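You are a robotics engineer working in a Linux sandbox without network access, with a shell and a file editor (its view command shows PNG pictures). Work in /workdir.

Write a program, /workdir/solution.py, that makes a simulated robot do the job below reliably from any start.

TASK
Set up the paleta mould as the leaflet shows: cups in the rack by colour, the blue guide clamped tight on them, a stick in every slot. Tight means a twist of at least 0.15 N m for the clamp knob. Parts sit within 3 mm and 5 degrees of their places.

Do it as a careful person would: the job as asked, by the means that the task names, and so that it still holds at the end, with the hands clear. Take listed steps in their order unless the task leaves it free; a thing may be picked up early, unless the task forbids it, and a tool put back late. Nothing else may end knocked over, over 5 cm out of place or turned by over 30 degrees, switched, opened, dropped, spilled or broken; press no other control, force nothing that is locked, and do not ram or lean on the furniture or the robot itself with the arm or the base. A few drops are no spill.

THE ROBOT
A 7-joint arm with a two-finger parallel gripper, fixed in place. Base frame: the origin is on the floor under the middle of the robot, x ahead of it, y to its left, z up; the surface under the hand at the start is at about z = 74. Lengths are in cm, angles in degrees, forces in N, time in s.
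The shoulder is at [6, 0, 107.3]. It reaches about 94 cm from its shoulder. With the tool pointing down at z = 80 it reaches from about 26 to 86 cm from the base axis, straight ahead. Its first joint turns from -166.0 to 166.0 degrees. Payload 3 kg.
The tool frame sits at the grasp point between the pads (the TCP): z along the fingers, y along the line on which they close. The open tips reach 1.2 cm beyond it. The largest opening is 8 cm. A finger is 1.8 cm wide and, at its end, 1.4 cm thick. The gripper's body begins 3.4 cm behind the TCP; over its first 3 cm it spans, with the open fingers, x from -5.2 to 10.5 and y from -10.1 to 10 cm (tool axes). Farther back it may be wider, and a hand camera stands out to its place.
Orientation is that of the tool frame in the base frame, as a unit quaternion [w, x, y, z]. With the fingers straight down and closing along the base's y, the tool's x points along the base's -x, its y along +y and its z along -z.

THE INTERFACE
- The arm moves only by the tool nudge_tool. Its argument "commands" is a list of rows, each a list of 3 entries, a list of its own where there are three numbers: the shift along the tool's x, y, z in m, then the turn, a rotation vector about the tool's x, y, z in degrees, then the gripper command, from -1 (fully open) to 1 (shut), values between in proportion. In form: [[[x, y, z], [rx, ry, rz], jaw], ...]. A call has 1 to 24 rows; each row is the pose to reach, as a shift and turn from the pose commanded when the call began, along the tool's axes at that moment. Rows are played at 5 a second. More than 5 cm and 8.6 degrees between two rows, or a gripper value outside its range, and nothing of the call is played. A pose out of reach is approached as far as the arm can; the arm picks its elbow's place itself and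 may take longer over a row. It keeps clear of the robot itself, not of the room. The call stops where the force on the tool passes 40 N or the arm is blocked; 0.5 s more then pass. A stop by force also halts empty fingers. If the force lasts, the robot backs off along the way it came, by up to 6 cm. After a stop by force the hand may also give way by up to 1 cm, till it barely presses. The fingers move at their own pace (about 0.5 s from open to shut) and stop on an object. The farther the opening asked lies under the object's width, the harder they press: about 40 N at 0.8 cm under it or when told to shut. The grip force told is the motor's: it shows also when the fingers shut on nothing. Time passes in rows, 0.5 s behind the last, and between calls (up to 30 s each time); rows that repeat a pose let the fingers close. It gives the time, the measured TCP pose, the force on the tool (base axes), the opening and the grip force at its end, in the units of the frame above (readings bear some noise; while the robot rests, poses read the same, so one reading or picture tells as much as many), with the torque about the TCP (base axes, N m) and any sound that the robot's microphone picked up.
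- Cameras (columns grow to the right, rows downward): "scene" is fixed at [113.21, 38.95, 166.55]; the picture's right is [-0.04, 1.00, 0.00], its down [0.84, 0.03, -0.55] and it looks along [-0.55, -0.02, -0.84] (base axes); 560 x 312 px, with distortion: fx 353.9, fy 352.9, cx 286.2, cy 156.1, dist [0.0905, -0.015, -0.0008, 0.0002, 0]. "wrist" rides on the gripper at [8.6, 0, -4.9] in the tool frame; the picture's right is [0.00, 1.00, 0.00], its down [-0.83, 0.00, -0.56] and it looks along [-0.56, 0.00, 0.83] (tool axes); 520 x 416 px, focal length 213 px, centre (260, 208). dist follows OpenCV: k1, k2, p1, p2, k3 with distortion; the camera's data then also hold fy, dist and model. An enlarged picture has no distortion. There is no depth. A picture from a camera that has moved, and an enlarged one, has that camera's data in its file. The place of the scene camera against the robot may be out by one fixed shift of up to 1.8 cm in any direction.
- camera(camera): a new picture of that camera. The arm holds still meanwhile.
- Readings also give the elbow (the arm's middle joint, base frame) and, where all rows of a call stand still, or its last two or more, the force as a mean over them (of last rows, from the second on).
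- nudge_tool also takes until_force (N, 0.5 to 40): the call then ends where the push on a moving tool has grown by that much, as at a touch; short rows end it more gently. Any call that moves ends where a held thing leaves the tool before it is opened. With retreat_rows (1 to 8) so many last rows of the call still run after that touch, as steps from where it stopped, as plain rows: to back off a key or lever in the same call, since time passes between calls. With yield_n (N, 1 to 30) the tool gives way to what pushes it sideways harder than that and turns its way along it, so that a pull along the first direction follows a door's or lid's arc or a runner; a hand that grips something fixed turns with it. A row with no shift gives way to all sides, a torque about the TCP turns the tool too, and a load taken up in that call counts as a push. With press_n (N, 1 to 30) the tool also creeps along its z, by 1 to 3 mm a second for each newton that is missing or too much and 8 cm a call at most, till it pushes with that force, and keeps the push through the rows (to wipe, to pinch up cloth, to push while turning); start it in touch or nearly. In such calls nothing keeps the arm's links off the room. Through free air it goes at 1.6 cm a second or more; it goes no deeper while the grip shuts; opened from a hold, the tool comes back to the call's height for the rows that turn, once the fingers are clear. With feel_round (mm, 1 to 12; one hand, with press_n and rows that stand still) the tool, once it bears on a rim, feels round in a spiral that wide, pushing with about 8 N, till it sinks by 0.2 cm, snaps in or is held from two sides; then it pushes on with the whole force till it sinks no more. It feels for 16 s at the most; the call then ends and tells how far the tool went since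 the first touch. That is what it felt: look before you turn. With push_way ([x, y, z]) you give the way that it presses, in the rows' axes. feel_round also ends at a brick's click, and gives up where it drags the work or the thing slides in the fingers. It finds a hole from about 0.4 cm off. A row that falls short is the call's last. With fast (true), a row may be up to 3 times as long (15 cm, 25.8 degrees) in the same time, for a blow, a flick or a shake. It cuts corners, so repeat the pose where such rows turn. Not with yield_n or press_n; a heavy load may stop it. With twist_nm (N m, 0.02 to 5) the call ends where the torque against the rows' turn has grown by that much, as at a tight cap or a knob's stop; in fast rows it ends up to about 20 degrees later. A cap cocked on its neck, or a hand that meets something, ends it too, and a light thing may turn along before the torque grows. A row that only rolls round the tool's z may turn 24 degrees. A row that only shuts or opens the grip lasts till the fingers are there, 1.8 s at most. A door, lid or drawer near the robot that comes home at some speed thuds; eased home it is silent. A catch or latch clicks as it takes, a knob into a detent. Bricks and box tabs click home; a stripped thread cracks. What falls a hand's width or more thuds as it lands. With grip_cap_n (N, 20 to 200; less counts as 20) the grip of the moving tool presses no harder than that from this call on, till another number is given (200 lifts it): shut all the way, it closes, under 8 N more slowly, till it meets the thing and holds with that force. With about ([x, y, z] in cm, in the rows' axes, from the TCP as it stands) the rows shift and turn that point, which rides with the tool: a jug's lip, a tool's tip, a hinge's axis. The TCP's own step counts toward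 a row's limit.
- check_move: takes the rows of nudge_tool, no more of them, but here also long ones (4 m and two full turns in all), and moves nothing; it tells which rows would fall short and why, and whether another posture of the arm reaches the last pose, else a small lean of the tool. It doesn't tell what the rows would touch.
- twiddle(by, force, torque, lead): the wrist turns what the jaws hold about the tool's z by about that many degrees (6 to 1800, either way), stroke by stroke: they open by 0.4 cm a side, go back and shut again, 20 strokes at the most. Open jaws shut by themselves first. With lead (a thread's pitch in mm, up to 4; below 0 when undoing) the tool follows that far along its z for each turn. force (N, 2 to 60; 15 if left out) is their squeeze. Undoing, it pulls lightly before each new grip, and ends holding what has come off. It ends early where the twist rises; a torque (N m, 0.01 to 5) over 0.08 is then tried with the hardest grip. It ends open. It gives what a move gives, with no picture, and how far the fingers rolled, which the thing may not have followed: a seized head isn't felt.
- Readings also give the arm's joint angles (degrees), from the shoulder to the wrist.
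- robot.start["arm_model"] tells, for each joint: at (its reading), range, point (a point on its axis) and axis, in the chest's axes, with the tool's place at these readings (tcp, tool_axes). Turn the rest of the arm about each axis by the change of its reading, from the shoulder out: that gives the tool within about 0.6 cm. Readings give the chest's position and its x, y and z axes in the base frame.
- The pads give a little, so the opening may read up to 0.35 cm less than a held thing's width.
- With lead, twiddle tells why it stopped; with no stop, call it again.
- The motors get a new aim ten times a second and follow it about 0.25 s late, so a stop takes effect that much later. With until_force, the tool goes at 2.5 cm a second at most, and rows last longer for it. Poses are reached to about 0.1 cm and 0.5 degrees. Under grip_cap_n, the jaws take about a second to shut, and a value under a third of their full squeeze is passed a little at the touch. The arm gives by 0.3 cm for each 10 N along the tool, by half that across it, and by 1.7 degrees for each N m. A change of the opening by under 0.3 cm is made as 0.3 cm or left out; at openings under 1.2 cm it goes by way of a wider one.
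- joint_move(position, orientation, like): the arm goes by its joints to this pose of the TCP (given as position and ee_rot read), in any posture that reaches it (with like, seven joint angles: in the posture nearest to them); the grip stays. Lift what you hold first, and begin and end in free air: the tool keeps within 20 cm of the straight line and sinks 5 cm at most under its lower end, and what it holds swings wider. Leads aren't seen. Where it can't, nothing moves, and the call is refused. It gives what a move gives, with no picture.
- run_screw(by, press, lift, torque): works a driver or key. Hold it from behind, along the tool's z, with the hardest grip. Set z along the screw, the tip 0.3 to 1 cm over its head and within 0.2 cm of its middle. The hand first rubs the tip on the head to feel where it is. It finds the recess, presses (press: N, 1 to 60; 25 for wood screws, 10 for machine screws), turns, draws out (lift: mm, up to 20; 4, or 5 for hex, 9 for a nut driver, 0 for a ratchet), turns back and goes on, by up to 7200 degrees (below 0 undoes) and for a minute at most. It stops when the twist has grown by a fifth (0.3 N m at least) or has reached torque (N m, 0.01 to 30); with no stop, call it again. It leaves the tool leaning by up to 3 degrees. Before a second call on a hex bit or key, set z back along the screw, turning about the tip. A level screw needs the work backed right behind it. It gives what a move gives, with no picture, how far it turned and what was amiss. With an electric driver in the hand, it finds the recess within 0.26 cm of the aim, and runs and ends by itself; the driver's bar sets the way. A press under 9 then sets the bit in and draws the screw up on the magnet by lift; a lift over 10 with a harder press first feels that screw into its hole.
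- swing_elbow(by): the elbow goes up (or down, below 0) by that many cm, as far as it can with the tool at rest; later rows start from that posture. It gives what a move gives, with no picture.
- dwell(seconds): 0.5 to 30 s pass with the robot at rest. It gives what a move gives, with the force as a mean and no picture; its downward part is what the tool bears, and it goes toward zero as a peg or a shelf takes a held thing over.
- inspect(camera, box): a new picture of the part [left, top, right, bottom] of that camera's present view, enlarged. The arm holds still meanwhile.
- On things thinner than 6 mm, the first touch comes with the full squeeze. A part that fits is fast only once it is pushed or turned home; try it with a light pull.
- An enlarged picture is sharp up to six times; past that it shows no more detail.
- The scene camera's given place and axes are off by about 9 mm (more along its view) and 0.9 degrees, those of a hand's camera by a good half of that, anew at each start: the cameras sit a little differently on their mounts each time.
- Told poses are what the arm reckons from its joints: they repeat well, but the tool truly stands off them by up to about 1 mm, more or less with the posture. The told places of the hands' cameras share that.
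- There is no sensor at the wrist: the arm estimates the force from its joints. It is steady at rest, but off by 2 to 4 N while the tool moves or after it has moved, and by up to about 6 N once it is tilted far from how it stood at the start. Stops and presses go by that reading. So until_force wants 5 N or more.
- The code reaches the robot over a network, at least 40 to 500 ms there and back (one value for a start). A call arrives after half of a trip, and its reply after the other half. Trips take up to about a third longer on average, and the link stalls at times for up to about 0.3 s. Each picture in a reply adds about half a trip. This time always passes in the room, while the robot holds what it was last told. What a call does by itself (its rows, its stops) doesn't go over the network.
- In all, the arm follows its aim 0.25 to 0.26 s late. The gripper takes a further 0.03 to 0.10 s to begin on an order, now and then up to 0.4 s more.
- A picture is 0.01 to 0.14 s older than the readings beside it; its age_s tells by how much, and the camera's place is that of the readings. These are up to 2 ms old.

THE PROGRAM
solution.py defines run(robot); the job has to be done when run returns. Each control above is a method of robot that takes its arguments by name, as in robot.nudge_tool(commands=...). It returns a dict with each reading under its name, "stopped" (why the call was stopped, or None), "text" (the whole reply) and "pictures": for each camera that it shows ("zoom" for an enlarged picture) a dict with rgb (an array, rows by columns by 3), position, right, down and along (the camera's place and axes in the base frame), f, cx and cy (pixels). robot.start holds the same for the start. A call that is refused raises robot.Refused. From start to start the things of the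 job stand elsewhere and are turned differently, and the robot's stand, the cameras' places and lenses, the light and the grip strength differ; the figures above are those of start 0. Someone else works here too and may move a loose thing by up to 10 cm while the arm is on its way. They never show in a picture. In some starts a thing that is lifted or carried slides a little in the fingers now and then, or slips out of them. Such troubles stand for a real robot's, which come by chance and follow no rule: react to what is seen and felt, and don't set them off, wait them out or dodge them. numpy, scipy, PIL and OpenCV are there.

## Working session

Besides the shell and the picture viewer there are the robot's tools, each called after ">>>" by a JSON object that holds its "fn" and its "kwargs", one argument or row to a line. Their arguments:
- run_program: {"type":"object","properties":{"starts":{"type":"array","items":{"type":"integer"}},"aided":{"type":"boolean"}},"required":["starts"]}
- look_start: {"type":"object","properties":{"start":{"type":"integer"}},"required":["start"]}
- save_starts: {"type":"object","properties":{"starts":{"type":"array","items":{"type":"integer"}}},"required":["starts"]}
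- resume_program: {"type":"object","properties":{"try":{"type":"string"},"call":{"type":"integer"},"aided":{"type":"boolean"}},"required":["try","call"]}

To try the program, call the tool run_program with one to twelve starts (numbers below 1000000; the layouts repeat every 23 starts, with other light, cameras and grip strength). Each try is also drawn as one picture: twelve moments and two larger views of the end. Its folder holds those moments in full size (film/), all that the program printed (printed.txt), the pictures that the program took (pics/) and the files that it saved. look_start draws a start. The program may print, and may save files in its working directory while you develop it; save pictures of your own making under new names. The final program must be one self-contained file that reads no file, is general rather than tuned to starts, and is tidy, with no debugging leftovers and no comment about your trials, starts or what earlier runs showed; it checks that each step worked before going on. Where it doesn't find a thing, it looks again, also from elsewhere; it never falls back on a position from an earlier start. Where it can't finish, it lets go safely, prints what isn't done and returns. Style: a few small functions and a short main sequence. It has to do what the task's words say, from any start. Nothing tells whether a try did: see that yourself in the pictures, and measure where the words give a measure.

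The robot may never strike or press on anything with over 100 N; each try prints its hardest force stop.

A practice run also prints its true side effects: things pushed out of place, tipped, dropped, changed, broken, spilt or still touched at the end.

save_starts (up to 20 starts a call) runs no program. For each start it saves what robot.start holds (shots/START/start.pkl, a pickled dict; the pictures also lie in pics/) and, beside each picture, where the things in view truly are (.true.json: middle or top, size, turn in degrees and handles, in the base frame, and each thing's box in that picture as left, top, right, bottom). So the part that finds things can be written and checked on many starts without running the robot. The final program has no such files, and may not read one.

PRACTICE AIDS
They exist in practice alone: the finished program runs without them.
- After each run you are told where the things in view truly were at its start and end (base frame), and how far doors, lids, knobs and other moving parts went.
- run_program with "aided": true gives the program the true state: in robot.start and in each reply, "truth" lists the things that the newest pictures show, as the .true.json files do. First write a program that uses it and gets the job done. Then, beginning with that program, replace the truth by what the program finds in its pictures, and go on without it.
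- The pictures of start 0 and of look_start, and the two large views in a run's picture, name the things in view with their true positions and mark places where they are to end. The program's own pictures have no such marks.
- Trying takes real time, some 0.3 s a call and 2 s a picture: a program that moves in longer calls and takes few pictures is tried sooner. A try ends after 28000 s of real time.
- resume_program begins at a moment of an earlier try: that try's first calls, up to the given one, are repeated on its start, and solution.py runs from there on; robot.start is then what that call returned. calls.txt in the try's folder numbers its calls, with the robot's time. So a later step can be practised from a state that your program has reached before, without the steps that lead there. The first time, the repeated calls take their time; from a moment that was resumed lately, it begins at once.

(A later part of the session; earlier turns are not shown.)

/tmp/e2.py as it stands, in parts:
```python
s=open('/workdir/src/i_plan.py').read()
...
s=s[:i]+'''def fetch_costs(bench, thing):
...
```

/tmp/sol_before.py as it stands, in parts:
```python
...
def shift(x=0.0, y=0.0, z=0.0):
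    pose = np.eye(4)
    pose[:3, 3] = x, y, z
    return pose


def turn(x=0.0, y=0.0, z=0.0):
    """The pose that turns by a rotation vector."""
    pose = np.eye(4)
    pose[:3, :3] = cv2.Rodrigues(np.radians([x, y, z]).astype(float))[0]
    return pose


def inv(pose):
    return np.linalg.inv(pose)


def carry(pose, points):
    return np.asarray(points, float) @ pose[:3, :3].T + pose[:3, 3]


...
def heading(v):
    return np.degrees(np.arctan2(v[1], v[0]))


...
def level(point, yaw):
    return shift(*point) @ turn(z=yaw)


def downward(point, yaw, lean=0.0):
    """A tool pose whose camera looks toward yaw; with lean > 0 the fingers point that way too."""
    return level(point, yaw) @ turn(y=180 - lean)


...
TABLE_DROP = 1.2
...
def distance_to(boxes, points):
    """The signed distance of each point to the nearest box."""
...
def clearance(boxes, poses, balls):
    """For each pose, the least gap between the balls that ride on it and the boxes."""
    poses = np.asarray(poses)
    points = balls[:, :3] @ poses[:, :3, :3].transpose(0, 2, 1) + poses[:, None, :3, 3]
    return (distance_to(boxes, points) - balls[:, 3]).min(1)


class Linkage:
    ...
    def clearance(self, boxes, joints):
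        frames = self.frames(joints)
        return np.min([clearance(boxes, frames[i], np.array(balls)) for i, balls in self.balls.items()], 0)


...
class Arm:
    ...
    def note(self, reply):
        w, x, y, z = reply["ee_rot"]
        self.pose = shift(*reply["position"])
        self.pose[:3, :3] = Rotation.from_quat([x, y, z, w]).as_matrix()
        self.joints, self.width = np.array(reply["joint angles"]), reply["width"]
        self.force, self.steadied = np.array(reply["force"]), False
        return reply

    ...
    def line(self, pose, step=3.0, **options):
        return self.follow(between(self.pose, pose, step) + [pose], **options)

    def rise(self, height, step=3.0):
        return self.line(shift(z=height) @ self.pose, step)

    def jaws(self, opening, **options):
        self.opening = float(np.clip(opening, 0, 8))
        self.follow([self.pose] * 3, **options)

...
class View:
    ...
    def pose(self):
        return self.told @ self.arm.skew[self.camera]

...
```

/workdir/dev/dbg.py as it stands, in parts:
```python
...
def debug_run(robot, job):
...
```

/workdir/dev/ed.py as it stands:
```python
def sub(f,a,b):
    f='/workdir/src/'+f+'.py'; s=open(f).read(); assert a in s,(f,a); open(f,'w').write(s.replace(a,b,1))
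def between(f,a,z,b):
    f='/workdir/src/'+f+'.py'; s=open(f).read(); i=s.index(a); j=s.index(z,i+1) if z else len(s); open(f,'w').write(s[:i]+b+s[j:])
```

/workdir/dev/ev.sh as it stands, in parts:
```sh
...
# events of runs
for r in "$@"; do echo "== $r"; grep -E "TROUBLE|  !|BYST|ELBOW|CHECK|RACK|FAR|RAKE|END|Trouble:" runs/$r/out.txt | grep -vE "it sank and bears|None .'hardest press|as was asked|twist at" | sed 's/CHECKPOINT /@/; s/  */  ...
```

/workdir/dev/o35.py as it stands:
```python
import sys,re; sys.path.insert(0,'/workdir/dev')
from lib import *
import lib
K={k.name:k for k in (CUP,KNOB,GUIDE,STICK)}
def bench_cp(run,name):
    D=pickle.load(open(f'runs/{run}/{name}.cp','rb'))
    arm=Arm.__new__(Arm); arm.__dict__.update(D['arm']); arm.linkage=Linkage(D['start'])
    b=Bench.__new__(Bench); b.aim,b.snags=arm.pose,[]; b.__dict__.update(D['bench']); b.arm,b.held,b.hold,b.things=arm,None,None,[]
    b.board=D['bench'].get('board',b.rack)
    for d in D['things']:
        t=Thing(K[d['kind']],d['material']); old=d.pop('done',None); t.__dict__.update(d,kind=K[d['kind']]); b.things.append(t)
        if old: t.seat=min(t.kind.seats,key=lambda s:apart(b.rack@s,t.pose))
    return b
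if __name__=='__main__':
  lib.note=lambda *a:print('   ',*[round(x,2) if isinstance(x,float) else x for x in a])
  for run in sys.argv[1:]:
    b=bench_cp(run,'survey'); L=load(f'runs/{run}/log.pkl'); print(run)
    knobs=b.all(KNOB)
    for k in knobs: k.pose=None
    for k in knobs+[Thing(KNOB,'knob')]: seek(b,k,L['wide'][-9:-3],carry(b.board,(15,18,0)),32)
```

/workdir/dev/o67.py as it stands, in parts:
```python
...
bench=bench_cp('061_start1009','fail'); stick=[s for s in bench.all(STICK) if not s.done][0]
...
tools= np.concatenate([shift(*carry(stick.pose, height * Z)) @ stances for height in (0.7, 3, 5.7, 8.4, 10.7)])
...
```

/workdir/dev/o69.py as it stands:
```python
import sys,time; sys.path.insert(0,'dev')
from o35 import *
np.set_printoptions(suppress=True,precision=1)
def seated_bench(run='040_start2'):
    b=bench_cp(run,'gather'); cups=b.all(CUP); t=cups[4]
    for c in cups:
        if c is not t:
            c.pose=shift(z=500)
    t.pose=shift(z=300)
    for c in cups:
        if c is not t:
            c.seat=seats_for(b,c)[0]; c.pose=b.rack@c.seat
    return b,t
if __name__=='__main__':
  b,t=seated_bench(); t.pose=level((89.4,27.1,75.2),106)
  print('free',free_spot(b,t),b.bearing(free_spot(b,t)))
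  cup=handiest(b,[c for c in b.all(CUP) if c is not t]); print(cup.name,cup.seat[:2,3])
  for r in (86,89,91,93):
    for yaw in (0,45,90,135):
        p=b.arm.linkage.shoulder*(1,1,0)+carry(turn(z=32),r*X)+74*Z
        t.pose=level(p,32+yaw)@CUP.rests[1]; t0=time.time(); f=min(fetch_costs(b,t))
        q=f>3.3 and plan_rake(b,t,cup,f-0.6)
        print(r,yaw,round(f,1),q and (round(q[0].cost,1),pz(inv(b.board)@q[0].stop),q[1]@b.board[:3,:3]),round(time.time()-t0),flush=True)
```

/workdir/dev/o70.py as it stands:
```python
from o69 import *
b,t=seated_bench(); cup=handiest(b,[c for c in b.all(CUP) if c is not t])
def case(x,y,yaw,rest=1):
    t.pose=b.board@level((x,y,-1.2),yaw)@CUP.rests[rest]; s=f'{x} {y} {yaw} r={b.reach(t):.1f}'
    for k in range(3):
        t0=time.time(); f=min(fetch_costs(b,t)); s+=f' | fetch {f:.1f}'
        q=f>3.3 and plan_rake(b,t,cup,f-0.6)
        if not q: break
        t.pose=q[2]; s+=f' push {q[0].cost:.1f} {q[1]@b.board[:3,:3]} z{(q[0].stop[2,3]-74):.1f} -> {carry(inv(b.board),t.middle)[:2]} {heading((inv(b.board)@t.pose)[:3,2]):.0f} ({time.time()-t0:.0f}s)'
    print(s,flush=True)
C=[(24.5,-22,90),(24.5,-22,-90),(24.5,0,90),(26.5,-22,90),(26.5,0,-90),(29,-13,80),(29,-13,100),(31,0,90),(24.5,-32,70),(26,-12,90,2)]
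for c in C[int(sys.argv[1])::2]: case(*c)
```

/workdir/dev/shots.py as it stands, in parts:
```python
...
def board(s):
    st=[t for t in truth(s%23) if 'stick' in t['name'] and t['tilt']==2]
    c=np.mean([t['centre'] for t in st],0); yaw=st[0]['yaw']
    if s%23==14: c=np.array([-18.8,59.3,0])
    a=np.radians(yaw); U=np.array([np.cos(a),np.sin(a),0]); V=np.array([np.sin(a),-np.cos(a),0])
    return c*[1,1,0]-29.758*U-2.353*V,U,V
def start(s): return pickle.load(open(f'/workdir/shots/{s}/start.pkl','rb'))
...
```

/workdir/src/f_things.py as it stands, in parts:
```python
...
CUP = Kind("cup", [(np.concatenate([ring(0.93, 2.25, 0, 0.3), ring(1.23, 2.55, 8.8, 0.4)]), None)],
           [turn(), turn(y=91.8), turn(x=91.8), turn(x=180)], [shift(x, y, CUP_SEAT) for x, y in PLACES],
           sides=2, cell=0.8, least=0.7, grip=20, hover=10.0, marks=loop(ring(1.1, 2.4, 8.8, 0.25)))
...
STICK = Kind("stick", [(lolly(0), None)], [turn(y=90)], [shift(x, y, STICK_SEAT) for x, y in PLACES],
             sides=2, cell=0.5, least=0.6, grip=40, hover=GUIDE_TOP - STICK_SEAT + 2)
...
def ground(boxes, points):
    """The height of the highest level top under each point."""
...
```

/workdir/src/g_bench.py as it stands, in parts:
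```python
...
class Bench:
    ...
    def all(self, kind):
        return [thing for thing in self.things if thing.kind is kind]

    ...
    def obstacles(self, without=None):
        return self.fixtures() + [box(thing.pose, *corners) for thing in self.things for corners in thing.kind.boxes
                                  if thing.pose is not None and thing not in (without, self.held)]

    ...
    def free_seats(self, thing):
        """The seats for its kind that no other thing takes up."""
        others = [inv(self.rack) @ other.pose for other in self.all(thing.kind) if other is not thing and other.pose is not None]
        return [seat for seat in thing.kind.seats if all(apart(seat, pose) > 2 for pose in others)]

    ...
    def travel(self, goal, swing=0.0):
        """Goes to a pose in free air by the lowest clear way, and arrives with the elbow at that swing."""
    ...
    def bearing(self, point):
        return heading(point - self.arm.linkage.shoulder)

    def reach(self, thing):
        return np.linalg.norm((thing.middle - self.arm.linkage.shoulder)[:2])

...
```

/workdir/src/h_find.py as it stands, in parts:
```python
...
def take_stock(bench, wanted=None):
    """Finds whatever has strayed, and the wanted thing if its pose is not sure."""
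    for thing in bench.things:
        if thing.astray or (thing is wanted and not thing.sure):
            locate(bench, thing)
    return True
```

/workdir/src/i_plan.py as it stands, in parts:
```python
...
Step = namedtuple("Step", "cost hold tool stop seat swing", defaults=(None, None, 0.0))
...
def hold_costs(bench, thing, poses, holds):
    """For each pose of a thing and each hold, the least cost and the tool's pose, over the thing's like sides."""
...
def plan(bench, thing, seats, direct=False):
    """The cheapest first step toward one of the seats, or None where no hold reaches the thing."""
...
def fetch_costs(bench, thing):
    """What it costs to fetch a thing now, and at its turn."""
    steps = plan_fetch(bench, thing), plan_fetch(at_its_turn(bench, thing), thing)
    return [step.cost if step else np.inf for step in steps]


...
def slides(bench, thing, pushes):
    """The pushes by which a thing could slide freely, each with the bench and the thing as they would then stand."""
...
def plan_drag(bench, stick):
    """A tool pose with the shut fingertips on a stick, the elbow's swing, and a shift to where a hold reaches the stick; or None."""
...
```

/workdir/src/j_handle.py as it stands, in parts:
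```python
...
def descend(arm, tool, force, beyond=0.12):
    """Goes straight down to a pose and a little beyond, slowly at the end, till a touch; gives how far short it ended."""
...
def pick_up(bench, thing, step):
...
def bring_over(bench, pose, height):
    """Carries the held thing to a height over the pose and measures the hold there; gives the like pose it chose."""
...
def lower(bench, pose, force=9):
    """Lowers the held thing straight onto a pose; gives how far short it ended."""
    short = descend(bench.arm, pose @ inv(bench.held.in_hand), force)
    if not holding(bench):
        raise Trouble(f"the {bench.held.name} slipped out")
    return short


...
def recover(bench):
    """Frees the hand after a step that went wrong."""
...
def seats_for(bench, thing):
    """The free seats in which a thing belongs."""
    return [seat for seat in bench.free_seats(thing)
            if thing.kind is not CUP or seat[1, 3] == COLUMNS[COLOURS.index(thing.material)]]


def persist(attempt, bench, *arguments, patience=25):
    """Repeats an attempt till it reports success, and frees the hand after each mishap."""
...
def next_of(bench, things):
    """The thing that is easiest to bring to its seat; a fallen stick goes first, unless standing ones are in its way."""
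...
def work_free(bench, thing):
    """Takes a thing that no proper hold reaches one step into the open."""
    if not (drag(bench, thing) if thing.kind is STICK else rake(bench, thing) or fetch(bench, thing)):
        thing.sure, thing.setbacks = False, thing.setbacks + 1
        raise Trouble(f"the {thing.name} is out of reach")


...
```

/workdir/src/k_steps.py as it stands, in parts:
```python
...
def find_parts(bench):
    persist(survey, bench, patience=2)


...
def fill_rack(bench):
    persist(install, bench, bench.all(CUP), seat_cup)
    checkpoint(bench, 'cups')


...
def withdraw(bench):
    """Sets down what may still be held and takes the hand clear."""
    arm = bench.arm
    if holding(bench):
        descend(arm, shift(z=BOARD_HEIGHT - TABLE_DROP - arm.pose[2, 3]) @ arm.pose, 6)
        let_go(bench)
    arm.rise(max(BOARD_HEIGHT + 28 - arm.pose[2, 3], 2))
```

>>> {"fn": "resume_program", "kwargs": {
  "try": "040_start2",
  "call": 158,
  "aided": true
}}

```text
start 2: the program ran to its end; ended at 1264 s after 559 calls; force stops 0; side effects: none; picture: runs/063_start2/film.png
truly, at the start (base frame, cm): red paleta cup middle [66.5, 19.2, 79.6], turned -148.0 degrees; paleta stick middle [35.2, 60.0, 80.9], turned 135.0 degrees; red paleta cup middle [89.7, 13.4, 76.4], turned -49.0 degrees; paleta stick middle [31.0, 55.8, 80.9], turned 135.0 degrees; yellow paleta cup middle [59.0, 20.6, 79.6], turned 2.0 degrees; paleta stick middle [32.3, 63.0, 80.9], turned 135.0 degrees; yellow paleta cup middle [79.2, 34.8, 79.6], turned -57.0 degrees; paleta stick middle [28.0, 58.7, 80.9], turned 135.0 degrees; green paleta cup middle [81.6, 23.6, 79.6], turned 139.0 degrees; paleta stick middle [29.3, 65.9, 80.9], turned 135.0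 degrees; green paleta cup middle [73.5, 10.1, 79.6], turned -84.0 degrees; paleta stick middle [25.1, 61.7, 80.9], turned 135.0 degrees; purple paleta cup middle [68.5, 29.8, 79.6], turned -158.0 degrees; paleta stick middle [26.3, 68.9, 80.9], turned 135.0 degrees; purple paleta cup middle [78.6, 16.5, 79.6], turned 64.0 degrees; paleta stick middle [22.1, 64.7, 80.9], turned 135.0 degrees
truly, at the end (base frame, cm): red paleta cup middle [56.5, 34.9, 80.1], turned 135.0 degrees; paleta stick middle [35.2, 60.0, 80.9], turned 135.0 degrees; red paleta cup middle [52.8, 31.2, 80.1], turned -45.0 degrees; paleta stick middle [31.0, 55.8, 80.9], turned 135.0 degrees; yellow paleta cup middle [52.1, 39.3, 80.1], turned 135.0 degrees; paleta stick middle [32.3, 63.0, 80.9], turned 135.0 degrees; yellow paleta cup middle [48.5, 35.5, 80.1], turned -45.0 degrees; paleta stick middle [28.0, 58.7, 80.9], turned 135.0 degrees; green paleta cup middle [47.7, 43.7, 80.1], turned 135.0 degrees; paleta stick middle [29.3, 65.9, 80.9], turned 135.0 degrees; green paleta cup middle [44.0, 40.0, 80.1], turned -45.0 degrees; paleta stick middle [25.1, 61.7, 80.9], turned 135.0 degrees; purple paleta cup middle [43.3, 48.1, 80.1], turned -45.0 degrees; paleta stick middle [26.3, 68.9, 80.9], turned 135.0 degrees; purple paleta cup middle [39.6, 44.4, 80.1], turned 135.0 degrees; paleta stick middle [22.1, 64.7, 80.9], turned 135.0 degrees
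```

```bash
cd /workdir; grep -E "TROUBLE|  !|RAKE|FETCH|FAR|END|plan red|seated" runs/063_start2/out.txt | sed 's/  */ /g' | cut -c1-230
```

```text
[186] seated green cup True 0.92 [-0.04 0.02 -0.03 0.46 -0.17 0.02]
[214] seated purple cup True 0.99 [-0.07 -0.07 -0.08 -0.44 0.52 -0.21]
[242] seated purple cup True 0.93 [-0.01 -0.12 -0.01 -0.56 -0.11 0.05]
[267] seated green cup True 0.93 [ 0. 0.08 -0.12 0.14 -0.4 -0.29]
[296] seated yellow cup True 0.9 [ 0.01 -0.02 -0.06 -0.24 -0.11 0.08]
[349] seated yellow cup True 0.9 [-0.02 -0.17 -0.04 -0.59 0.09 0. ]
[349] FETCH red cup 2.38 [ 11.35 -43.36 1.39 91.76 -3.07 -2.98] 84.93 [ -0.02 1.96 0.76 51.08 -40.02 76.8 ] 2.0
[402] plan red cup 6.32 [ 5.19 -51.62 1.43 45.76 -99.77 -96.68] hold [ 0. 0. 7.8 87.26 -87.26 55.59] 2.5 stop [ 1.96 -48.23 -1.2 0. 0. 5.06]
[428] plan red cup 0.11 [ 1.97 -48.23 -1.2 0. 0. 5.17] hold [ 0. 0. 7.8 -127.28 127.28 0. ] 2.5 stop [-2.6 -9.3 0.5 0. 0. 0. ]
[456] seated red cup True 0.82 [-0.04 0. -0.04 0.13 0.11 -0.1 ]
[456] plan red cup 0.49 [ -1.33 -27.53 -0.04 0. 0. 79.88] hold [ -0. -0. 8.4 -127.28 127.28 0. ] 2.5 stop [ 2.6 -9.3 0.5 0. 0. 0. ]
[469] TROUBLE no clear way for the arm [ -1.37 -27.45 11.88 20.49 178.73 -0.29] 2.42
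[489] plan red cup 0.49 [ 2.04 -34.31 -0.09 0. 0. 13.75] hold [ -0. -0. 8.4 -127.28 127.28 0. ] 2.5 stop [ 2.6 -9.3 0.5 0. 0. 0. ]
[506] TROUBLE TEST DROP [ 23.67 -6.07 12.5 5.69 152.72 -1.67] 0
[540] plan red cup 1.18 [27.97 5.01 -1.3 0. 0. 84.59] hold [ -0. -0.24 8.35 -114.04 114.04 24.24] 2.5 stop [ 2.6 -9.3 0.5 0. 0. 0. ]
[552] TROUBLE no clear way for the arm [ 27.83 4.99 10.49 6.44 155.88 -1.51] 2.5
[576] plan red cup 0.49 [ 1.83 -34.53 -0.11 0. 0. -29.93] hold [ -0. -0. 8.4 -127.28 127.28 0. ] 2.5 stop [ 2.6 -9.3 0.5 0. 0. 0. ]
[590] ! nudge_tool t=1054.9 stopped in row 6: the held thing left the tool; the commanded pose is now the measured one {'heard': 'thud'} [70.4, 24.04, 97.32] [22.0, 25.5, -1.3, 100.3, -2.2, 45.7, -56.7] 0.11
[590] TROUBLE a move was stopped: stopped in row 6: the held thing left the tool; the commanded pose is now the measured one [ 4.76 -26.72 22.12 -51.12 167.06 -11.09] 0.11
[613] plan red cup 8.84 [ 6.43 -30.7 1.33 33.69 87.22 -32.65] hold [-0.7 0. 2. 0. 90. 0. ] 4.9 stop [ 3.04 -38.5 1.5 -80.9 63.29 78.4 ]
[626] ! nudge_tool t=1111.9 stopped in row 4: the held thing left the tool; the commanded pose is now the measured one {'heard': 'thud'} [76.54, 22.66, 92.57] [17.0, 44.6, 1.0, 73.1, -0.3, 64.0, 15.5] 3.09
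[626] TROUBLE a move was stopped: stopped in row 4: the held thing left the tool; the commanded pose is now the measured one [ 8.13 -32.03 17.37 -64.77 -166.24 -1.02] 3.09
[638] plan red cup 9.12 [ 7. -31.3 1.24 31.77 87.74 -30.79] hold [-0.7 0. 2. 0. 90. 0. ] 4.9 stop [ 0.92 -29.96 1.5 60.06 76.77 -58.2 ]
[661] plan red cup 5.48 [ 1.08 -29.53 1.49 60.93 76.31 -59.04] hold [ 0.61 0. 4.75 -0. -120. -0. ] 4.9 stop [ 1.98 -34.23 0. 0. 0. 58.92]
[689] plan red cup 0.49 [ 2.19 -34.28 -0.01 -0. -0. -121.3 ] hold [ -0. -0. 8.4 -127.28 127.28 0. ] 2.5 stop [ 2.6 -9.3 0.5 0. 0. 0. ]
[716] seated red cup True 0.82 [-0. -0.01 -0.07 -0.15 -0.14 -0.1 ]
[717] END cpu 42.59 MB 297
```

View /workdir/runs/063_start2/film.png

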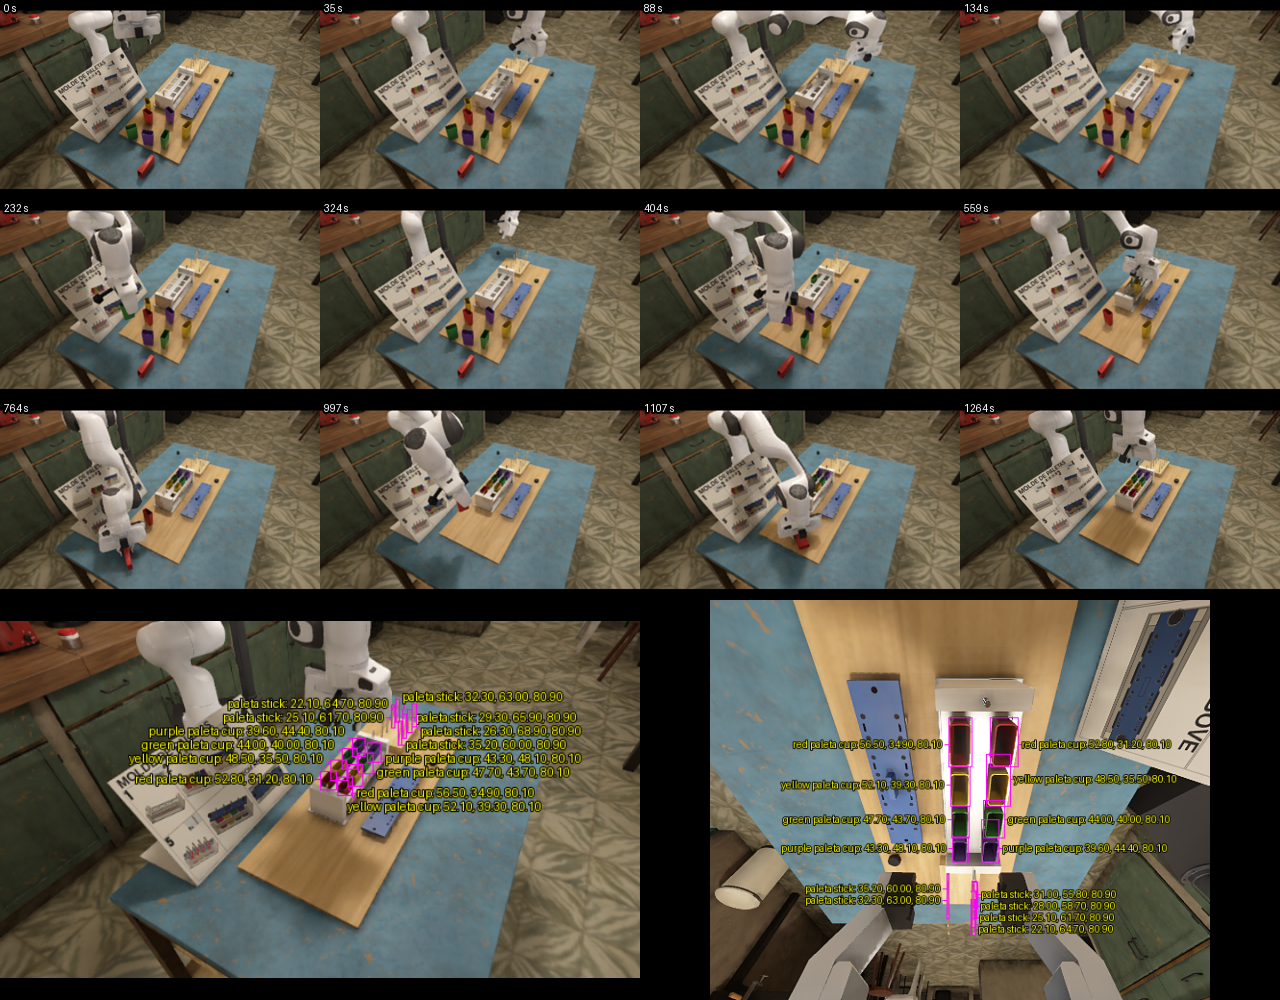

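```bash
cd /workdir; cat > dev/t18.py <<'E'

def knock(bench, cup, x, y, sense):
    arm = bench.arm
    spot = level(carry(bench.board, (x, y - 5.4 * sense, -1.2)), heading(bench.board[:3, 0]) + 90)
    (here,), (tools,) = hold_costs(bench, cup, [cup.pose], CUP.holds)
    costs = here + hold_costs(bench, cup, [spot], CUP.holds)[0][0] + [0 if h.width == 2.5 else np.inf for h in CUP.holds]
    note('KNOCK', costs.min())
    cup.seat = None
    pick_up(bench, cup, Step(0, CUP.holds[costs.argmin()], tools[costs.argmin()]))
    lower(bench, bring_over(bench, spot, 4))
    bench.held = None
    arm.jaws(6.5)
    arm.line(shift(*sense * 5.5 * bench.board[:3, 1]) @ arm.pose, 1.5)
    arm.rise(6)
    cup.pose = level(carry(bench.board, (x, y, -1.2)), heading(bench.board[:3, 0]) + 90 * sense) @ CUP.rests[1]
    cup.sure, cup.astray, cup.setbacks = False, True, 0

def job(bench):
    for k, spot in SPOTS:
        try:
            knock(bench, bench.all(CUP)[k], *spot)
        except Trouble as t:
            note('TROUBLE in staging', t); recover(bench)
        try:
            fill_rack(bench)
        except Trouble as t:
            note('TROUBLE GAVE UP', t)
            raise
    withdraw(bench)

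def run(robot):
    debug_run(robot, job)
SPOTS = [(4, (24.8, -20, -1)), (4, (26.5, -3, 1)), (0, (29, -13, -1)), (4, (24.8, 2, 1))]
E
dev/mk t18 runs/063_start2/cups.cp
```

```text
call 716
```

>>> {"fn": "resume_program", "kwargs": {
  "try": "063_start2",
  "call": 716,
  "aided": true
}}

```text
start 2: the program ran to its end; ended at 3970 s after 1512 calls; force stops 0; side effects: none; picture: runs/064_start2/film.png
truly, at the start (base frame, cm): red paleta cup middle [66.5, 19.2, 79.6], turned -148.0 degrees; paleta stick middle [35.2, 60.0, 80.9], turned 135.0 degrees; red paleta cup middle [89.7, 13.4, 76.4], turned -49.0 degrees; paleta stick middle [31.0, 55.8, 80.9], turned 135.0 degrees; yellow paleta cup middle [59.0, 20.6, 79.6], turned 2.0 degrees; paleta stick middle [32.3, 63.0, 80.9], turned 135.0 degrees; yellow paleta cup middle [79.2, 34.8, 79.6], turned -57.0 degrees; paleta stick middle [28.0, 58.7, 80.9], turned 135.0 degrees; green paleta cup middle [81.6, 23.6, 79.6], turned 139.0 degrees; paleta stick middle [29.3, 65.9, 80.9], turned 135.0 degrees; green paleta cup middle [73.5, 10.1, 79.6], turned -84.0 degrees; paleta stick middle [25.1, 61.7, 80.9], turned 135.0 degrees; purple paleta cup middle [68.5, 29.8, 79.6], turned -158.0 degrees; paleta stick middle [26.3, 68.9, 80.9], turned 135.0 degrees; purple paleta cup middle [78.6, 16.5, 79.6], turned 64.0 degrees; paleta stick middle [22.1, 64.7, 80.9], turned 135.0 degrees
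truly, at the end (base frame, cm): red paleta cup middle [58.4, 64.2, 75.1], turned 47.0 degrees; paleta stick middle [35.2, 60.0, 80.9], turned 135.0 degrees; red paleta cup middle [52.9, 31.1, 80.1], turned -45.0 degrees; paleta stick middle [31.0, 55.7, 80.9], turned 135.0 degrees; yellow paleta cup middle [52.1, 39.3, 80.1], turned 135.0 degrees; paleta stick middle [32.3, 63.0, 80.9], turned 135.0 degrees; yellow paleta cup middle [48.5, 35.6, 80.1], turned -45.0 degrees; paleta stick middle [28.0, 58.7, 80.9], turned 135.0 degrees; green paleta cup middle [47.7, 43.6, 80.1], turned 135.0 degrees; paleta stick middle [29.3, 65.9, 80.9], turned 135.0 degrees; green paleta cup middle [44.0, 40.0, 80.1], turned -45.0 degrees; paleta stick middle [25.1, 61.7, 80.9], turned 135.0 degrees; purple paleta cup middle [43.3, 48.1, 80.1], turned -45.0 degrees; paleta stick middle [26.3, 68.9, 80.9], turned 135.0 degrees; purple paleta cup middle [51.2, 47.7, 77.2], turned -137.0 degrees; paleta stick middle [22.1, 64.7, 80.9], turned 135.0 degrees
EXC Trouble('the red cup is out of reach')
```

```bash
cd /workdir; grep -E "TROUBLE|  !|RAKE|FETCH|FAR|END|KNOCK|plan |seated" runs/064_start2/out.txt | sed 's/  */ /g; s/hold \[.*//; s/stopped in row//; s/the commanded pose.*//' | cut -c1-200
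```

```text
[716] KNOCK 1.25
[724] TROUBLE in staging something has moved
[761] RAKE red cup inf red cup True 2.25 [ 26.57 -0.92 0.36 83.57 61.16 -80.98] [21.41 0.3 0.37 0. 0. 72.4 ] [ 4.77 -1.51 0. ]
[767] TROUBLE something has moved [ 2.59 -9.38 12.72 -121.17 120.95 12.17] 3.79
[812] plan red cup 5.59 [ 6.21 -50.97 0.14 -117.08 22.91 113.46] 
[835] plan red cup 0.1 [ 2.12 -34.44 0.01 -0. -0. -120.9 ] 
[862] seated red cup True 0.83 [ 0.02 -0. -0.06 0.17 0.02 -0.06]
[878] RAKE red cup inf red cup True 2.34 [ 26.53 -0.93 0.38 83.19 61.47 -80.61] [21.36 0.24 0.38 0. 0. 72.93] [ 6.21 -1.91 0. ]
[899] RAKED [ 31.91 -4.64 0.38 110.81 32.18 -107.38] [ 0.2 0.8 -0.7]
[917] seated red cup False 0.64 [ 0.03 -0.19 -0.09 -0.68 0.07 -0.01]
[943] FETCH red cup 3.8 [ 31.61 -4.32 0.12 104.57 40.21 -101.34] 86.66 [ -0.84 -0.01 7.7 5.66 127.71 12.66] 5.5
[977] plan red cup 5.59 [ 4.43 -30.36 1.38 93.67 52.1 -90.77] 
[1002] plan red cup 0.69 [ 1.91 -34.45 0.01 -0. -0. -120.77] 
[1013] ! nudge_tool t=1781.3  5: the held thing left the tool; 
[1019] TROUBLE the red cup is not in the hand [ 2.58 -9.25 20.76 120.25 -120.6 13.03] 0.0
[1044] plan red cup 0.89 [ 1.95 -34.28 -0.14 0. 0. 59.02] 
[1069] seated red cup True 0.96 [-0.03 -0.14 -0.04 -0.51 -0.19 -0.38]
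[1069] KNOCK 1.24
[1110] RAKE red cup inf red cup True 6.45 [ 26.13 -7.55 0.18 -69.43 71.36 67.28] [20.18 -6.99 0.76 11.89 11.57 87.88] [ 6.5 -0.18 0. ]
[1138] RAKED [ 32.41 -5.76 0.18 -98.58 47.06 95.53] [ 0.1 1.9 -1.5]
[1163] seated red cup True 0.97 [ 0.06 0.14 -0.22 1.09 -0.41 0.13]
[1175] RAKE red cup 5.03 red cup True 2.92 [ 31.77 -6.15 0.14 -90.02 55.57 87.23] [ 33.34 4.03 -0.38 13.44 -8.29 -63. ] [-3.13 -1.57 0. ]
[1195] RAKED [ 31.57 -6.71 0.14 -103.02 42.06 99.83] [ 1.6 -1.1 -2.4]
[1211] seated red cup False 0.57 [-0.01 -0.23 -0.07 -1.06 -0.04 0.3 ]
[1236] plan red cup 6.84 [ 30.99 -6.96 0.11 -102.02 43.23 98.86] 
[1259] plan red cup 0.9 [ 2.08 -34.19 -0.06 0. 0. 55.58] 
[1286] seated red cup True 0.96 [-0.09 -0.06 -0.02 -0.26 -0.17 0.12]
[1286] KNOCK 1.79
[1311] ! nudge_tool t=2342.1 None {'out of reach, approached as far as the arm can': 'row 2 (row 2: the arm is stretched; short by 0.7 cm and 0.0 degrees)'} [75.4, 52.74, 82.35] [36.1, 81.4, 2.7, 28.9
[1337] plan red cup 1.51 [28.76 -7.89 -1.24 0. 0. 91.02] 
[1363] seated red cup False 0.61 [-0.02 -0.19 -0.09 -0.48 -0.1 0.01]
[1379] KNOCK 1.05
[1415] RAKE red cup inf red cup True 2.13 [ 24.53 -2.78 0.17 -69.77 71.14 67.61] [ 25.72 -4.28 -0.37 -11.62 -12.04 91.42] [-0.47 13.49 0. ]
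[1437] RAKED [ 24.07 10.21 0.17 -69.77 71.14 67.61] [-1. -0.5 -2.3]
[1454] seated red cup True 0.83 [ 0.04 -0.06 -0.06 -0.28 -0.4 0.03]
[1468] RAKE red cup inf red cup True 2.68 [ 24.58 10.29 0.11 -70.91 70.41 68.71] [ 25.65 20.58 -0.99 -0. -0. -92. ] [-0.33 -9.49 0. ]
[1491] RAKED [ 24.26 1.29 0.11 -70.91 70.41 68.71] [ 0.7 0.1 -1.6]
[1508] seated red cup False 0.65 [-0.05 -0.19 -0.09 -0.42 -0.1 -0.04]
[1534] RAKE red cup inf red cup True 1.11 [ 24.31 1.13 0.13 -69.35 71.41 67.2 ] [ 25.51 -0.56 -0.97 0. 0. 100. ] [-0.43 2.46 0. ]
[1546] TROUBLE no clear way for the arm [ -2.56 -9.49 11.69 -120.63 120.6 10.9 ] 2.48
[1569] plan red cup 0.1 [ 2.06 -34.53 -0.09 0. 0. 15.84] 
[1596] seated red cup True 0.83 [-0. -0.08 -0.05 -0.27 0.32 -0.06]
[1610] TROUBLE the red cup is out of reach [ 21.16 0.06 16.62 86.09 -157.94 -0.12] 3.85
[1622] RAKE red cup inf red cup True 1.19 [ 24.31 1.16 0.11 -69.19 71.51 67.05] [ 25.52 -0.54 -0.99 0. 0. 100. ] [-0.43 2.46 0. ]
[1643] RAKED [ 23.96 3.13 0.11 -69.19 71.51 67.05] [ 0.3 -0.6 -0.7]
[1660] seated red cup False 0.64 [-0.07 -0.18 -0.07 -0.47 -0.13 -0.01]
[1685] RAKE red cup inf red cup True 2.13 [ 24.29 3.28 0.1 -69.51 71.3 67.36] [ 25.51 13.5 -0.99 -0. -0. -92. ] [-0.23 -6.5 0. ]
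[1707] RAKED [ 24.08 -2.72 0.1 -69.51 71.3 67.36] [-1.3 -0.5 -1.6]
[1725] seated red cup False 0.69 [ 0. -0.19 -0.09 -0.38 -0.08 -0.08]
[1750] RAKE red cup inf red cup True 2.14 [ 24.3 -2.91 0.12 -68.8 71.75 66.67] [25.59 -4.46 -0.98 0. 0. 92. ] [-0.33 9.49 0. ]
[1772] RAKED [ 23.98 6.08 0.12 -68.8 71.75 66.67] [-1.4 -0.2 -2.8]
[1789] seated red cup False 0.64 [-0.05 -0.18 -0.09 -0.41 -0.1 -0.1 ]
[1815] RAKE red cup inf red cup True 2.16 [ 24.77 6.05 0.1 -71.74 69.86 69.52] [ 25.76 16.39 -1. -0. -0. -92. ] [-0.33 -9.49 0. ]
[1838] RAKED [ 24.46 -2.94 0.1 -71.74 69.86 69.52] [-1.1 1.6 -3.4]
[1856] seated red cup False 0.64 [-0.01 -0.26 -0.02 -1.56 -0.09 0.25]
[1882] RAKE red cup inf red cup True 2.05 [ 24.34 -3.05 0.12 -69.55 71.28 67.4 ] [25.56 -4.57 -0.98 0. 0. 92. ] [-0.33 9.49 0. ]
[1904] RAKED [ 24.03 5.94 0.12 -69.55 71.28 67.4 ] [-0.2 -1.2 -2.1]
[1921] seated red cup False 0.64 [-0.01 -0.19 -0.09 -0.48 -0.19 -0.01]
[1947] TROUBLE the red cup is out of reach [ 21.18 4.66 16.62 -91.41 155.04 0.34] 3.87
[1959] TROUBLE the red cup is out of reach [ 21.72 4.77 16.68 -91.17 155.09 -0.17] 3.87
[1971] TROUBLE the red cup is out of reach [ 21.66 4.76 16.61 90.9 -155.34 0.35] 3.87
[1984] TROUBLE the red cup is out of reach [ 21.7 4.75 16.67 91.08 -155.18 -0.05] 3.87
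[1996] TROUBLE the red cup is out of reach [ 21.71 4.71 16.61 91.13 -155.14 0.07] 3.87
[2008] TROUBLE the red cup is out of reach [ 21.66 4.68 16.64 91.04 -155.27 -0.41] 3.87
[2020] TROUBLE the red cup is out of reach [ 21.63 4.76 16.66 -91.36 155.09 -0.09] 3.87
[2032] TROUBLE the red cup is out of reach [ 21.66 4.76 16.7 -90.94 155.27 0.04] 3.87
[2045] TROUBLE the red cup is out of reach [ 21.68 4.78 16.6 91.05 -155.12 0.2 ] 3.87
[2057] TROUBLE the red cup is out of reach [ 21.69 4.67 16.59 -90.91 155.31 -0.02] 3.87
[2069] TROUBLE the red cup is out of reach [ 21.67 4.73 16.65 -91.22 155.01 0.13] 3.87
[2081] TROUBLE the red cup is out of reach [ 21.69 4.76 16.68 90.99 -155.23 -0.08] 3.87
[2093] TROUBLE the red cup is out of reach [ 21.69 4.71 16.7 91.19 -155.17 0.05] 3.87
[2105] TROUBLE the red cup is out of reach [ 21.69 4.68 16.67 -90.82 155.14 -0.01] 3.87
[2117] TROUBLE the red cup is out of reach [ 21.69 4.75 16.58 -91.17 155.04 0.3 ] 3.87
[2129] TROUBLE the red cup is out of reach [ 21.69 4.73 16.67 91.05 -155.17 -0.28] 3.87
[2141] TROUBLE the red cup is out of reach [ 21.67 4.71 16.63 91. -155.14 -0.03] 3.87
[2153] TROUBLE the red cup is out of reach [ 21.73 4.77 16.66 91.02 -155.08 0.19] 3.87
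[2165] TROUBLE the red cup is out of reach [ 21.73 4.71 16.65 -91.19 155.05 -0.06] 3.87
[2179] TROUBLE the red cup is out of reach [ 21.67 4.72 16.6 90.96 -155.27 -0.28] 3.87
[2192] TROUBLE the red cup is out of reach [ 21.69 4.61 16.64 91.22 -155.17 -0.22] 3.87
[2204] TROUBLE the red cup is out of reach [ 21.69 4.72 16.63 -91.37 154.98 0.37] 3.87
[2216] TROUBLE the red cup is out of reach [ 21.64 4.71 16.61 91.37 -154.97 -0.21] 3.87
[2228] TROUBLE the red cup is out of reach [ 21.67 4.75 16.59 -90.91 155.27 0.02] 3.87
[2228] TROUBLE GAVE UP the red cup is out of reach
```

View /workdir/runs/064_start2/film.png

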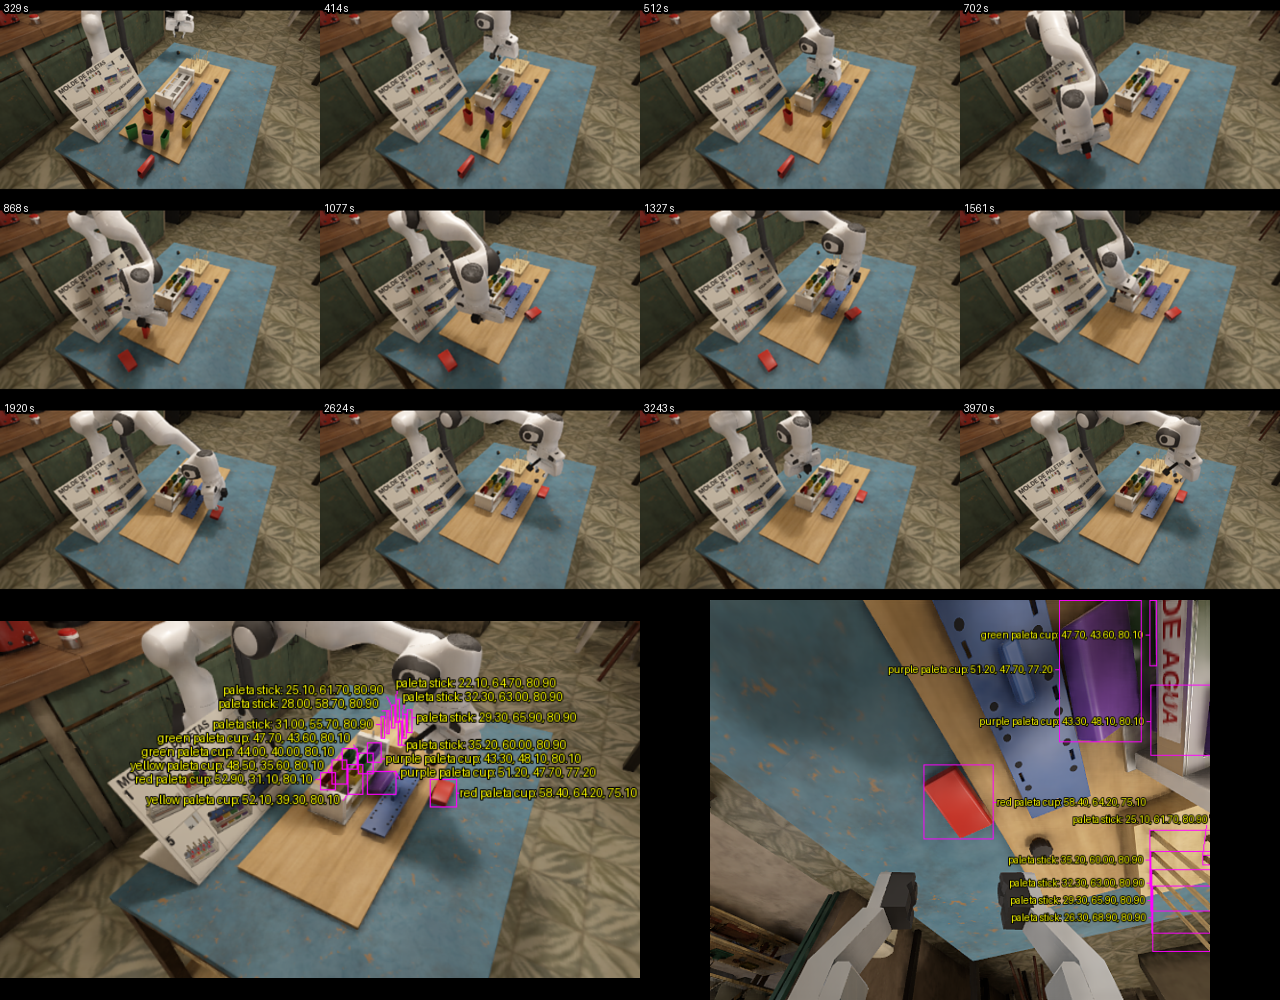

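```bash
cd /workdir; cat > /tmp/e4.py <<'E'
import sys; sys.path.insert(0,'/workdir/dev')
from ed import sub
sub('i_plan','''    With no limit, a push that brings the thing nearer, or to another place, will do for a start.
''','''    With no limit, a push that brings the thing nearer, or gives it more room, will do for a start.
''')
sub('i_plan','''    pushes, options = list(itertools.product(heading(bench.board[:3, 0]) + np.arange(84, 277, 8), (2, 3.5, 6, 9, 13, 18), [0])), []
    if thing.kind is CUP and abs(thing.pose[2, 2]) < 0.7:
        pushes += itertools.product(heading(thing.pose[:3, 2]) + np.array([90, -90]), (3, 4.5, 6, 8), (3.1, -3.1))
    for push, trial, moved in slides(bench, thing, pushes):
        gain = bench.reach(thing) - bench.reach(moved) + push[1] / 4
        cost = min(*fetch_costs(trial, moved), 15 - gain / 2 if gain > 2 else np.inf)
''','''    pushes = list(itertools.product(heading(bench.board[:3, 0]) + np.arange(84, 277, 8), (2, 3.5, 6, 9, 13, 18), [0]))
    if thing.kind is CUP and abs(thing.pose[2, 2]) < 0.7:
        pushes += itertools.product(heading(thing.pose[:3, 2]) + np.array([18, -18, 162, -162]), (4, 7), [0])
        pushes += itertools.product(heading(thing.pose[:3, 2]) + np.array([90, -90]), (3, 4.5, 6, 8), (3.1, -3.1))
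    walls, options = bench.obstacles(thing)[1:], []
    for push, trial, moved in slides(bench, thing, pushes):
        before, after = (bench.reach(one) - 3 * min(distance_to(walls, one.middle), 4.5) for one in (thing, moved))
        cost = min(*fetch_costs(trial, moved), 15 - (before - after) / 2 if after < before - 1 else np.inf)
''')
sub('i_plan','''    places = [(lever, 0.4), (lever, TABLE_DROP + 0.3)] if lever else [(side, 0.4) for side in (0, 0.9, -0.9, 1.6, -1.6)]
    for (side, height), (heel, lean) in itertools.product(places, ((0, 0), (0, 15), (0, 30), (15, 0), (-15, 0), (25, 0), (-25, 0))):
''','''    sides, heights = [lever] if lever else (0, 0.9, -0.9, 1.6, -1.6), [0.4] + [TABLE_DROP + 0.3] * (thing.kind is CUP)
    for side, height, (heel, lean) in itertools.product(sides, heights, PUSHER_TILTS):
''')
sub('i_plan','GYRATION = 3.9\n','GYRATION = 3.9\nPUSHER_TILTS = (0, 0), (0, 15), (0, 30), (15, 0), (-15, 0), (25, 0), (-25, 0)\n')
E
python3 /tmp/e4.py; sed -i 's/^C=.*/C=[(24.4,2,90),(31,0,90),(24.4,-8,-90),(24.4,12,90)]/' dev/o70.py
cat > dev/o71.py <<'E'
import sys,time; sys.path.insert(0,'dev')
from o35 import *
np.set_printoptions(suppress=True,precision=1)
b=bench_cp('061_start1009','fail'); st=[s for s in b.all(STICK) if not s.done]; s=st[0]
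for o in st[1:]: o.pose=b.rack@shift(z=300)
rng=np.random.default_rng(0); n=ok=dr=0; t0=time.time()
while time.time()-t0<520:
    p=carry(b.rack,(rng.uniform(-14,14),rng.uniform(-22,26),0)); boxes=b.obstacles(s); p[2]=ground(boxes[:2],p)
    s.pose=level(p,rng.uniform(0,180))@STICK.rests[0]
    if clearance(boxes,[shift(z=0.05)@s.pose],STICK.balls)[0]<0: continue
    n+=1
    if plan(b,s,b.free_seats(s)[:2]): ok+=1; continue
    f=plan_drag(b,s); dr+=f is not None
    print(carry(inv(b.rack),s.middle),round(heading((inv(b.rack)@s.pose)[:3,2])),f and (f[1],f[2]@b.rack[:3,:3]),flush=True)
print(n,ok,dr)
E
(OMP_NUM_THREADS=1 timeout 575 python3 dev/o71.py > /tmp/a0.txt 2>&1 &) ; sed -i 's/^for c in C.*/for c in C: case(*c)/' dev/o70.py; OMP_NUM_THREADS=1 timeout 570 python3 dev/o70.py; cat /tmp/a0.txt
```

```text
24.4 2 90 r=82.2 | fetch inf push 1.8 [-0.1 -2.5  0. ] z1.5 -> [24.3  0. ] 90 (43s) | fetch 5.8
31 0 90 r=88.9 | fetch inf push 3.2 [-4.2 -8.5  0. ] z1.3 -> [27.1 -8.1] 90 (139s) | fetch inf push 2.9 [6.5 0.  0. ] z1.5 -> [30.4 -7.2] 131 (20s) | fetch 3.4 push 3.6 [-2.7 -2.3  0. ] z1.5 -> [29.4 -8.9] 149 (98s)
24.4 -8 -90 r=82.8 | fetch inf push 1.9 [2.3 7.1 0. ] z1.5 -> [26.6 -1.3] -90 (30s) | fetch inf push 2.3 [6.5 0.  0. ] z1.5 -> [29.9 -0.4] -49 (14s) | fetch 3.4 push 2.9 [-2.7 -2.3  0. ] z1.5 -> [29.  -2.1] -31 (95s)
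24.4 12 90 r=82.8 | fetch inf push 2.2 [ 1.4 13.4  0. ] z2.1 -> [25.8 24.9] 90 (35s) | fetch 6.1 push 3.0 [5. 0. 0.] z1.5 -> [28.4 24.1] 60 (11s) | fetch 4.3 push 3.1 [-0.2 -6.5  0. ] z1.3 -> [28.2 18.1] 60 (37s)
[-10.5  10.2   0.1] 71 (0, array([-4.9,  5. ,  0. ]))
[12.6  0.1  0.1] 91 (0, array([ 4., -0.,  0.]))
[ 2.6 18.7  0.1] -19 (0, array([-10.6,   2.9,   0. ]))
[ 9.  -2.1  0.1] 104 None
[-12.    2.   -1.1] 89 (0, array([-4.,  0.,  0.]))
[10.5  0.7  0.1] 119 (0, array([1.7, 1. , 0. ]))
[13.3  2.2  0.1] 90 (0, array([3.9, 1. , 0. ]))
[11.6  0.9  0.1] 110 (0, array([10.6,  2.8,  0. ]))
[-9.7  6.3  0.1] 80 (0, array([-4.9,  5. ,  0. ]))
[-10.2  -7.    0.1] 84 (-60, array([ 0.1, 22. ,  0. ]))
[ -6.8 -18.5   0.1] -42 (0, array([-1.4, -1.4,  0. ]))
[-7.6 11.4  0.1] 80 (0, array([-1.9,  0.5,  0. ]))
[-8.4  8.5  0.1] 97 (0, array([-0.5,  1.9,  0. ]))
[ 0.2 17.1  0.1] -6 (0, array([-19.,  11.,   0.]))
[-10.6 -18.3   0.1] 51 (0, array([ 7.8, -7.8,  0. ]))
[-11.6   5.9  -1.1] 87 (0, array([-6.1,  3.5,  0. ]))
[7.1 1.3 0.1] 82 (0, array([ 2.9, 10.6,  0. ]))
[-10.7  -1.5   0.1] 67 (0, array([-9.5,  5.5,  0. ]))
[ -8.8 -10.4   0.1] 87 (0, array([  2.8, -10.6,   0. ]))
[  7.2 -16.4   0.1] -1 (0, array([ -2.9, -10.6,   0. ]))
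[ 8.6 -0.3  0.1] 113 (0, array([3.9, 1. , 0. ]))
[-0.8 17.5  0.1] -14 (0, array([-13.8,   8. ,   0. ]))
[ -9.8 -17.8   0.1] 88 (0, array([ 3.5, -2. ,  0. ]))
[11.5 -2.6  0.1] 102 (0, array([9.5, 5.5, 0. ]))
[ 0.8 19.   0.1] -13 (0, array([-21.2,   5.7,   0. ]))
[  2.8 -20.6   0.1] 16 (0, array([ 2. , -3.5,  0. ]))
[-9.5 -7.9  0.1] 77 (0, array([ -0.1, -22. ,   0. ]))
[12.3  8.2  0.1] -5 (0, array([-1. , -3.9,  0. ]))
[-10.2 -16.6   0.1] 49 (0, array([ -0.1, -22. ,   0. ]))
[ -1.3 -16.7   0.1] 8 (0, array([ 5.5, -9.5,  0. ]))
[ 9.1 -1.2  0.1] 107 None
[10.3  2.9  0.1] 89 None
112 80 29
```

```bash
cd /workdir; cat > dev/t19.py <<'E'

def knock(bench, cup, x, y, sense):
    arm = bench.arm
    take_stock(bench, cup)
    spot = level(carry(bench.board, (x, y - 5.4 * sense, -1.2)), heading(bench.board[:3, 0]) + 90)
    (here,), (tools,) = hold_costs(bench, cup, [cup.pose], CUP.holds)
    costs = here + hold_costs(bench, cup, [spot], CUP.holds)[0][0] + [0 if h.width == 2.5 else np.inf for h in CUP.holds]
    note('KNOCK', costs.min())
    cup.seat = None
    pick_up(bench, cup, Step(0, CUP.holds[costs.argmin()], tools[costs.argmin()]))
    lower(bench, bring_over(bench, spot, 4))
    bench.held = None
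    arm.jaws(6.5)
    arm.line(shift(*sense * 5.5 * bench.board[:3, 1]) @ arm.pose, 1.5)
    arm.rise(6)
    cup.pose = level(carry(bench.board, (x, y, -1.2)), heading(bench.board[:3, 0]) + 90 * sense) @ CUP.rests[1]
    cup.sure, cup.astray, cup.setbacks = False, True, 0
    return True

def lay(bench, stick, x, y, way):
    arm = bench.arm
    take_stock(bench, stick)
    way += heading(bench.rack[:3, 0]); d = carry(turn(z=way), X)
    pick_up(bench, stick, plan(bench, stick, bench.free_seats(stick)[:1]))
    foot = carry(bench.rack, (x, y, 0)) - 5.7 * d
    yaw = min((way + 90, way - 90), key=lambda a: abs((a - bench.bearing(foot) + 180) % 360 - 180))
    tool = downward(foot + 11.1 * Z, yaw)
    bench.travel(shift(z=3) @ tool)
    descend(arm, tool, 6, 0)
    bench.held = None
    arm.jaws(1.5)
    arm.line(shift(*2.2 * d) @ arm.pose, 0.7)
    arm.jaws(8)
    arm.rise(6)
    stick.pose = level(carry(bench.rack, (x, y, 0)), way) @ STICK.rests[0]
    stick.sure, stick.astray = False, False
    note('LAID')
    return True

def free(bench, thing):
    take_stock(bench, thing)
    step = plan(bench, thing, seats_for(bench, thing))
    note('NOW', thing.name, carry(inv(bench.rack), thing.middle), heading((inv(bench.rack) @ thing.pose)[:3, 2]), step and step.cost)
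    if step is None:
        work_free(bench, thing)
        return False
    if thing.kind is STICK:
        pick_up(bench, thing, step)
        bench.travel(downward(carry(bench.board, (-22 + 3 * next(COUNT), 42, 16)), 60))
        bench.held = None; bench.arm.jaws(3); bench.things.remove(thing)
    note('FREED')
    return True
COUNT = itertools.count()

def job(bench):
    find_parts(bench)
    if abs(heading(bench.board[:3, 0])) > 20:
        for spot in ((24.5, 1, 1), (24.5, -20, -1)):
            cup = next_of(bench, [c for c in bench.all(CUP) if not c.done])
            persist(knock, bench, cup, *spot, patience=2)
            try:
                persist(free, bench, cup, patience=3)
                persist(install, bench, [cup], seat_cup)
            except Trouble as t:
                note('TROUBLE GAVE UP', t); recover(bench)
    else:
        for spot in ((-8.6, 8, 90), (0.5, 18.3, 0), (-9.5, -8, -90)):
            stick = next_of(bench, [s for s in bench.all(STICK) if not s.fallen])
            persist(lay, bench, stick, *spot, patience=2)
            try:
                persist(free, bench, stick, patience=2)
            except Trouble as t:
                note('TROUBLE GAVE UP', t); recover(bench)
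    withdraw(bench)

_drag, N = drag, {}
def drag(bench, stick):
    N[id(stick)] = N.get(id(stick), 0) + 1
    return N[id(stick)] < 5 and _drag(bench, stick)

def run(robot):
    debug_run(robot, job)
E
dev/mk t19
```

```text
(no output)
```

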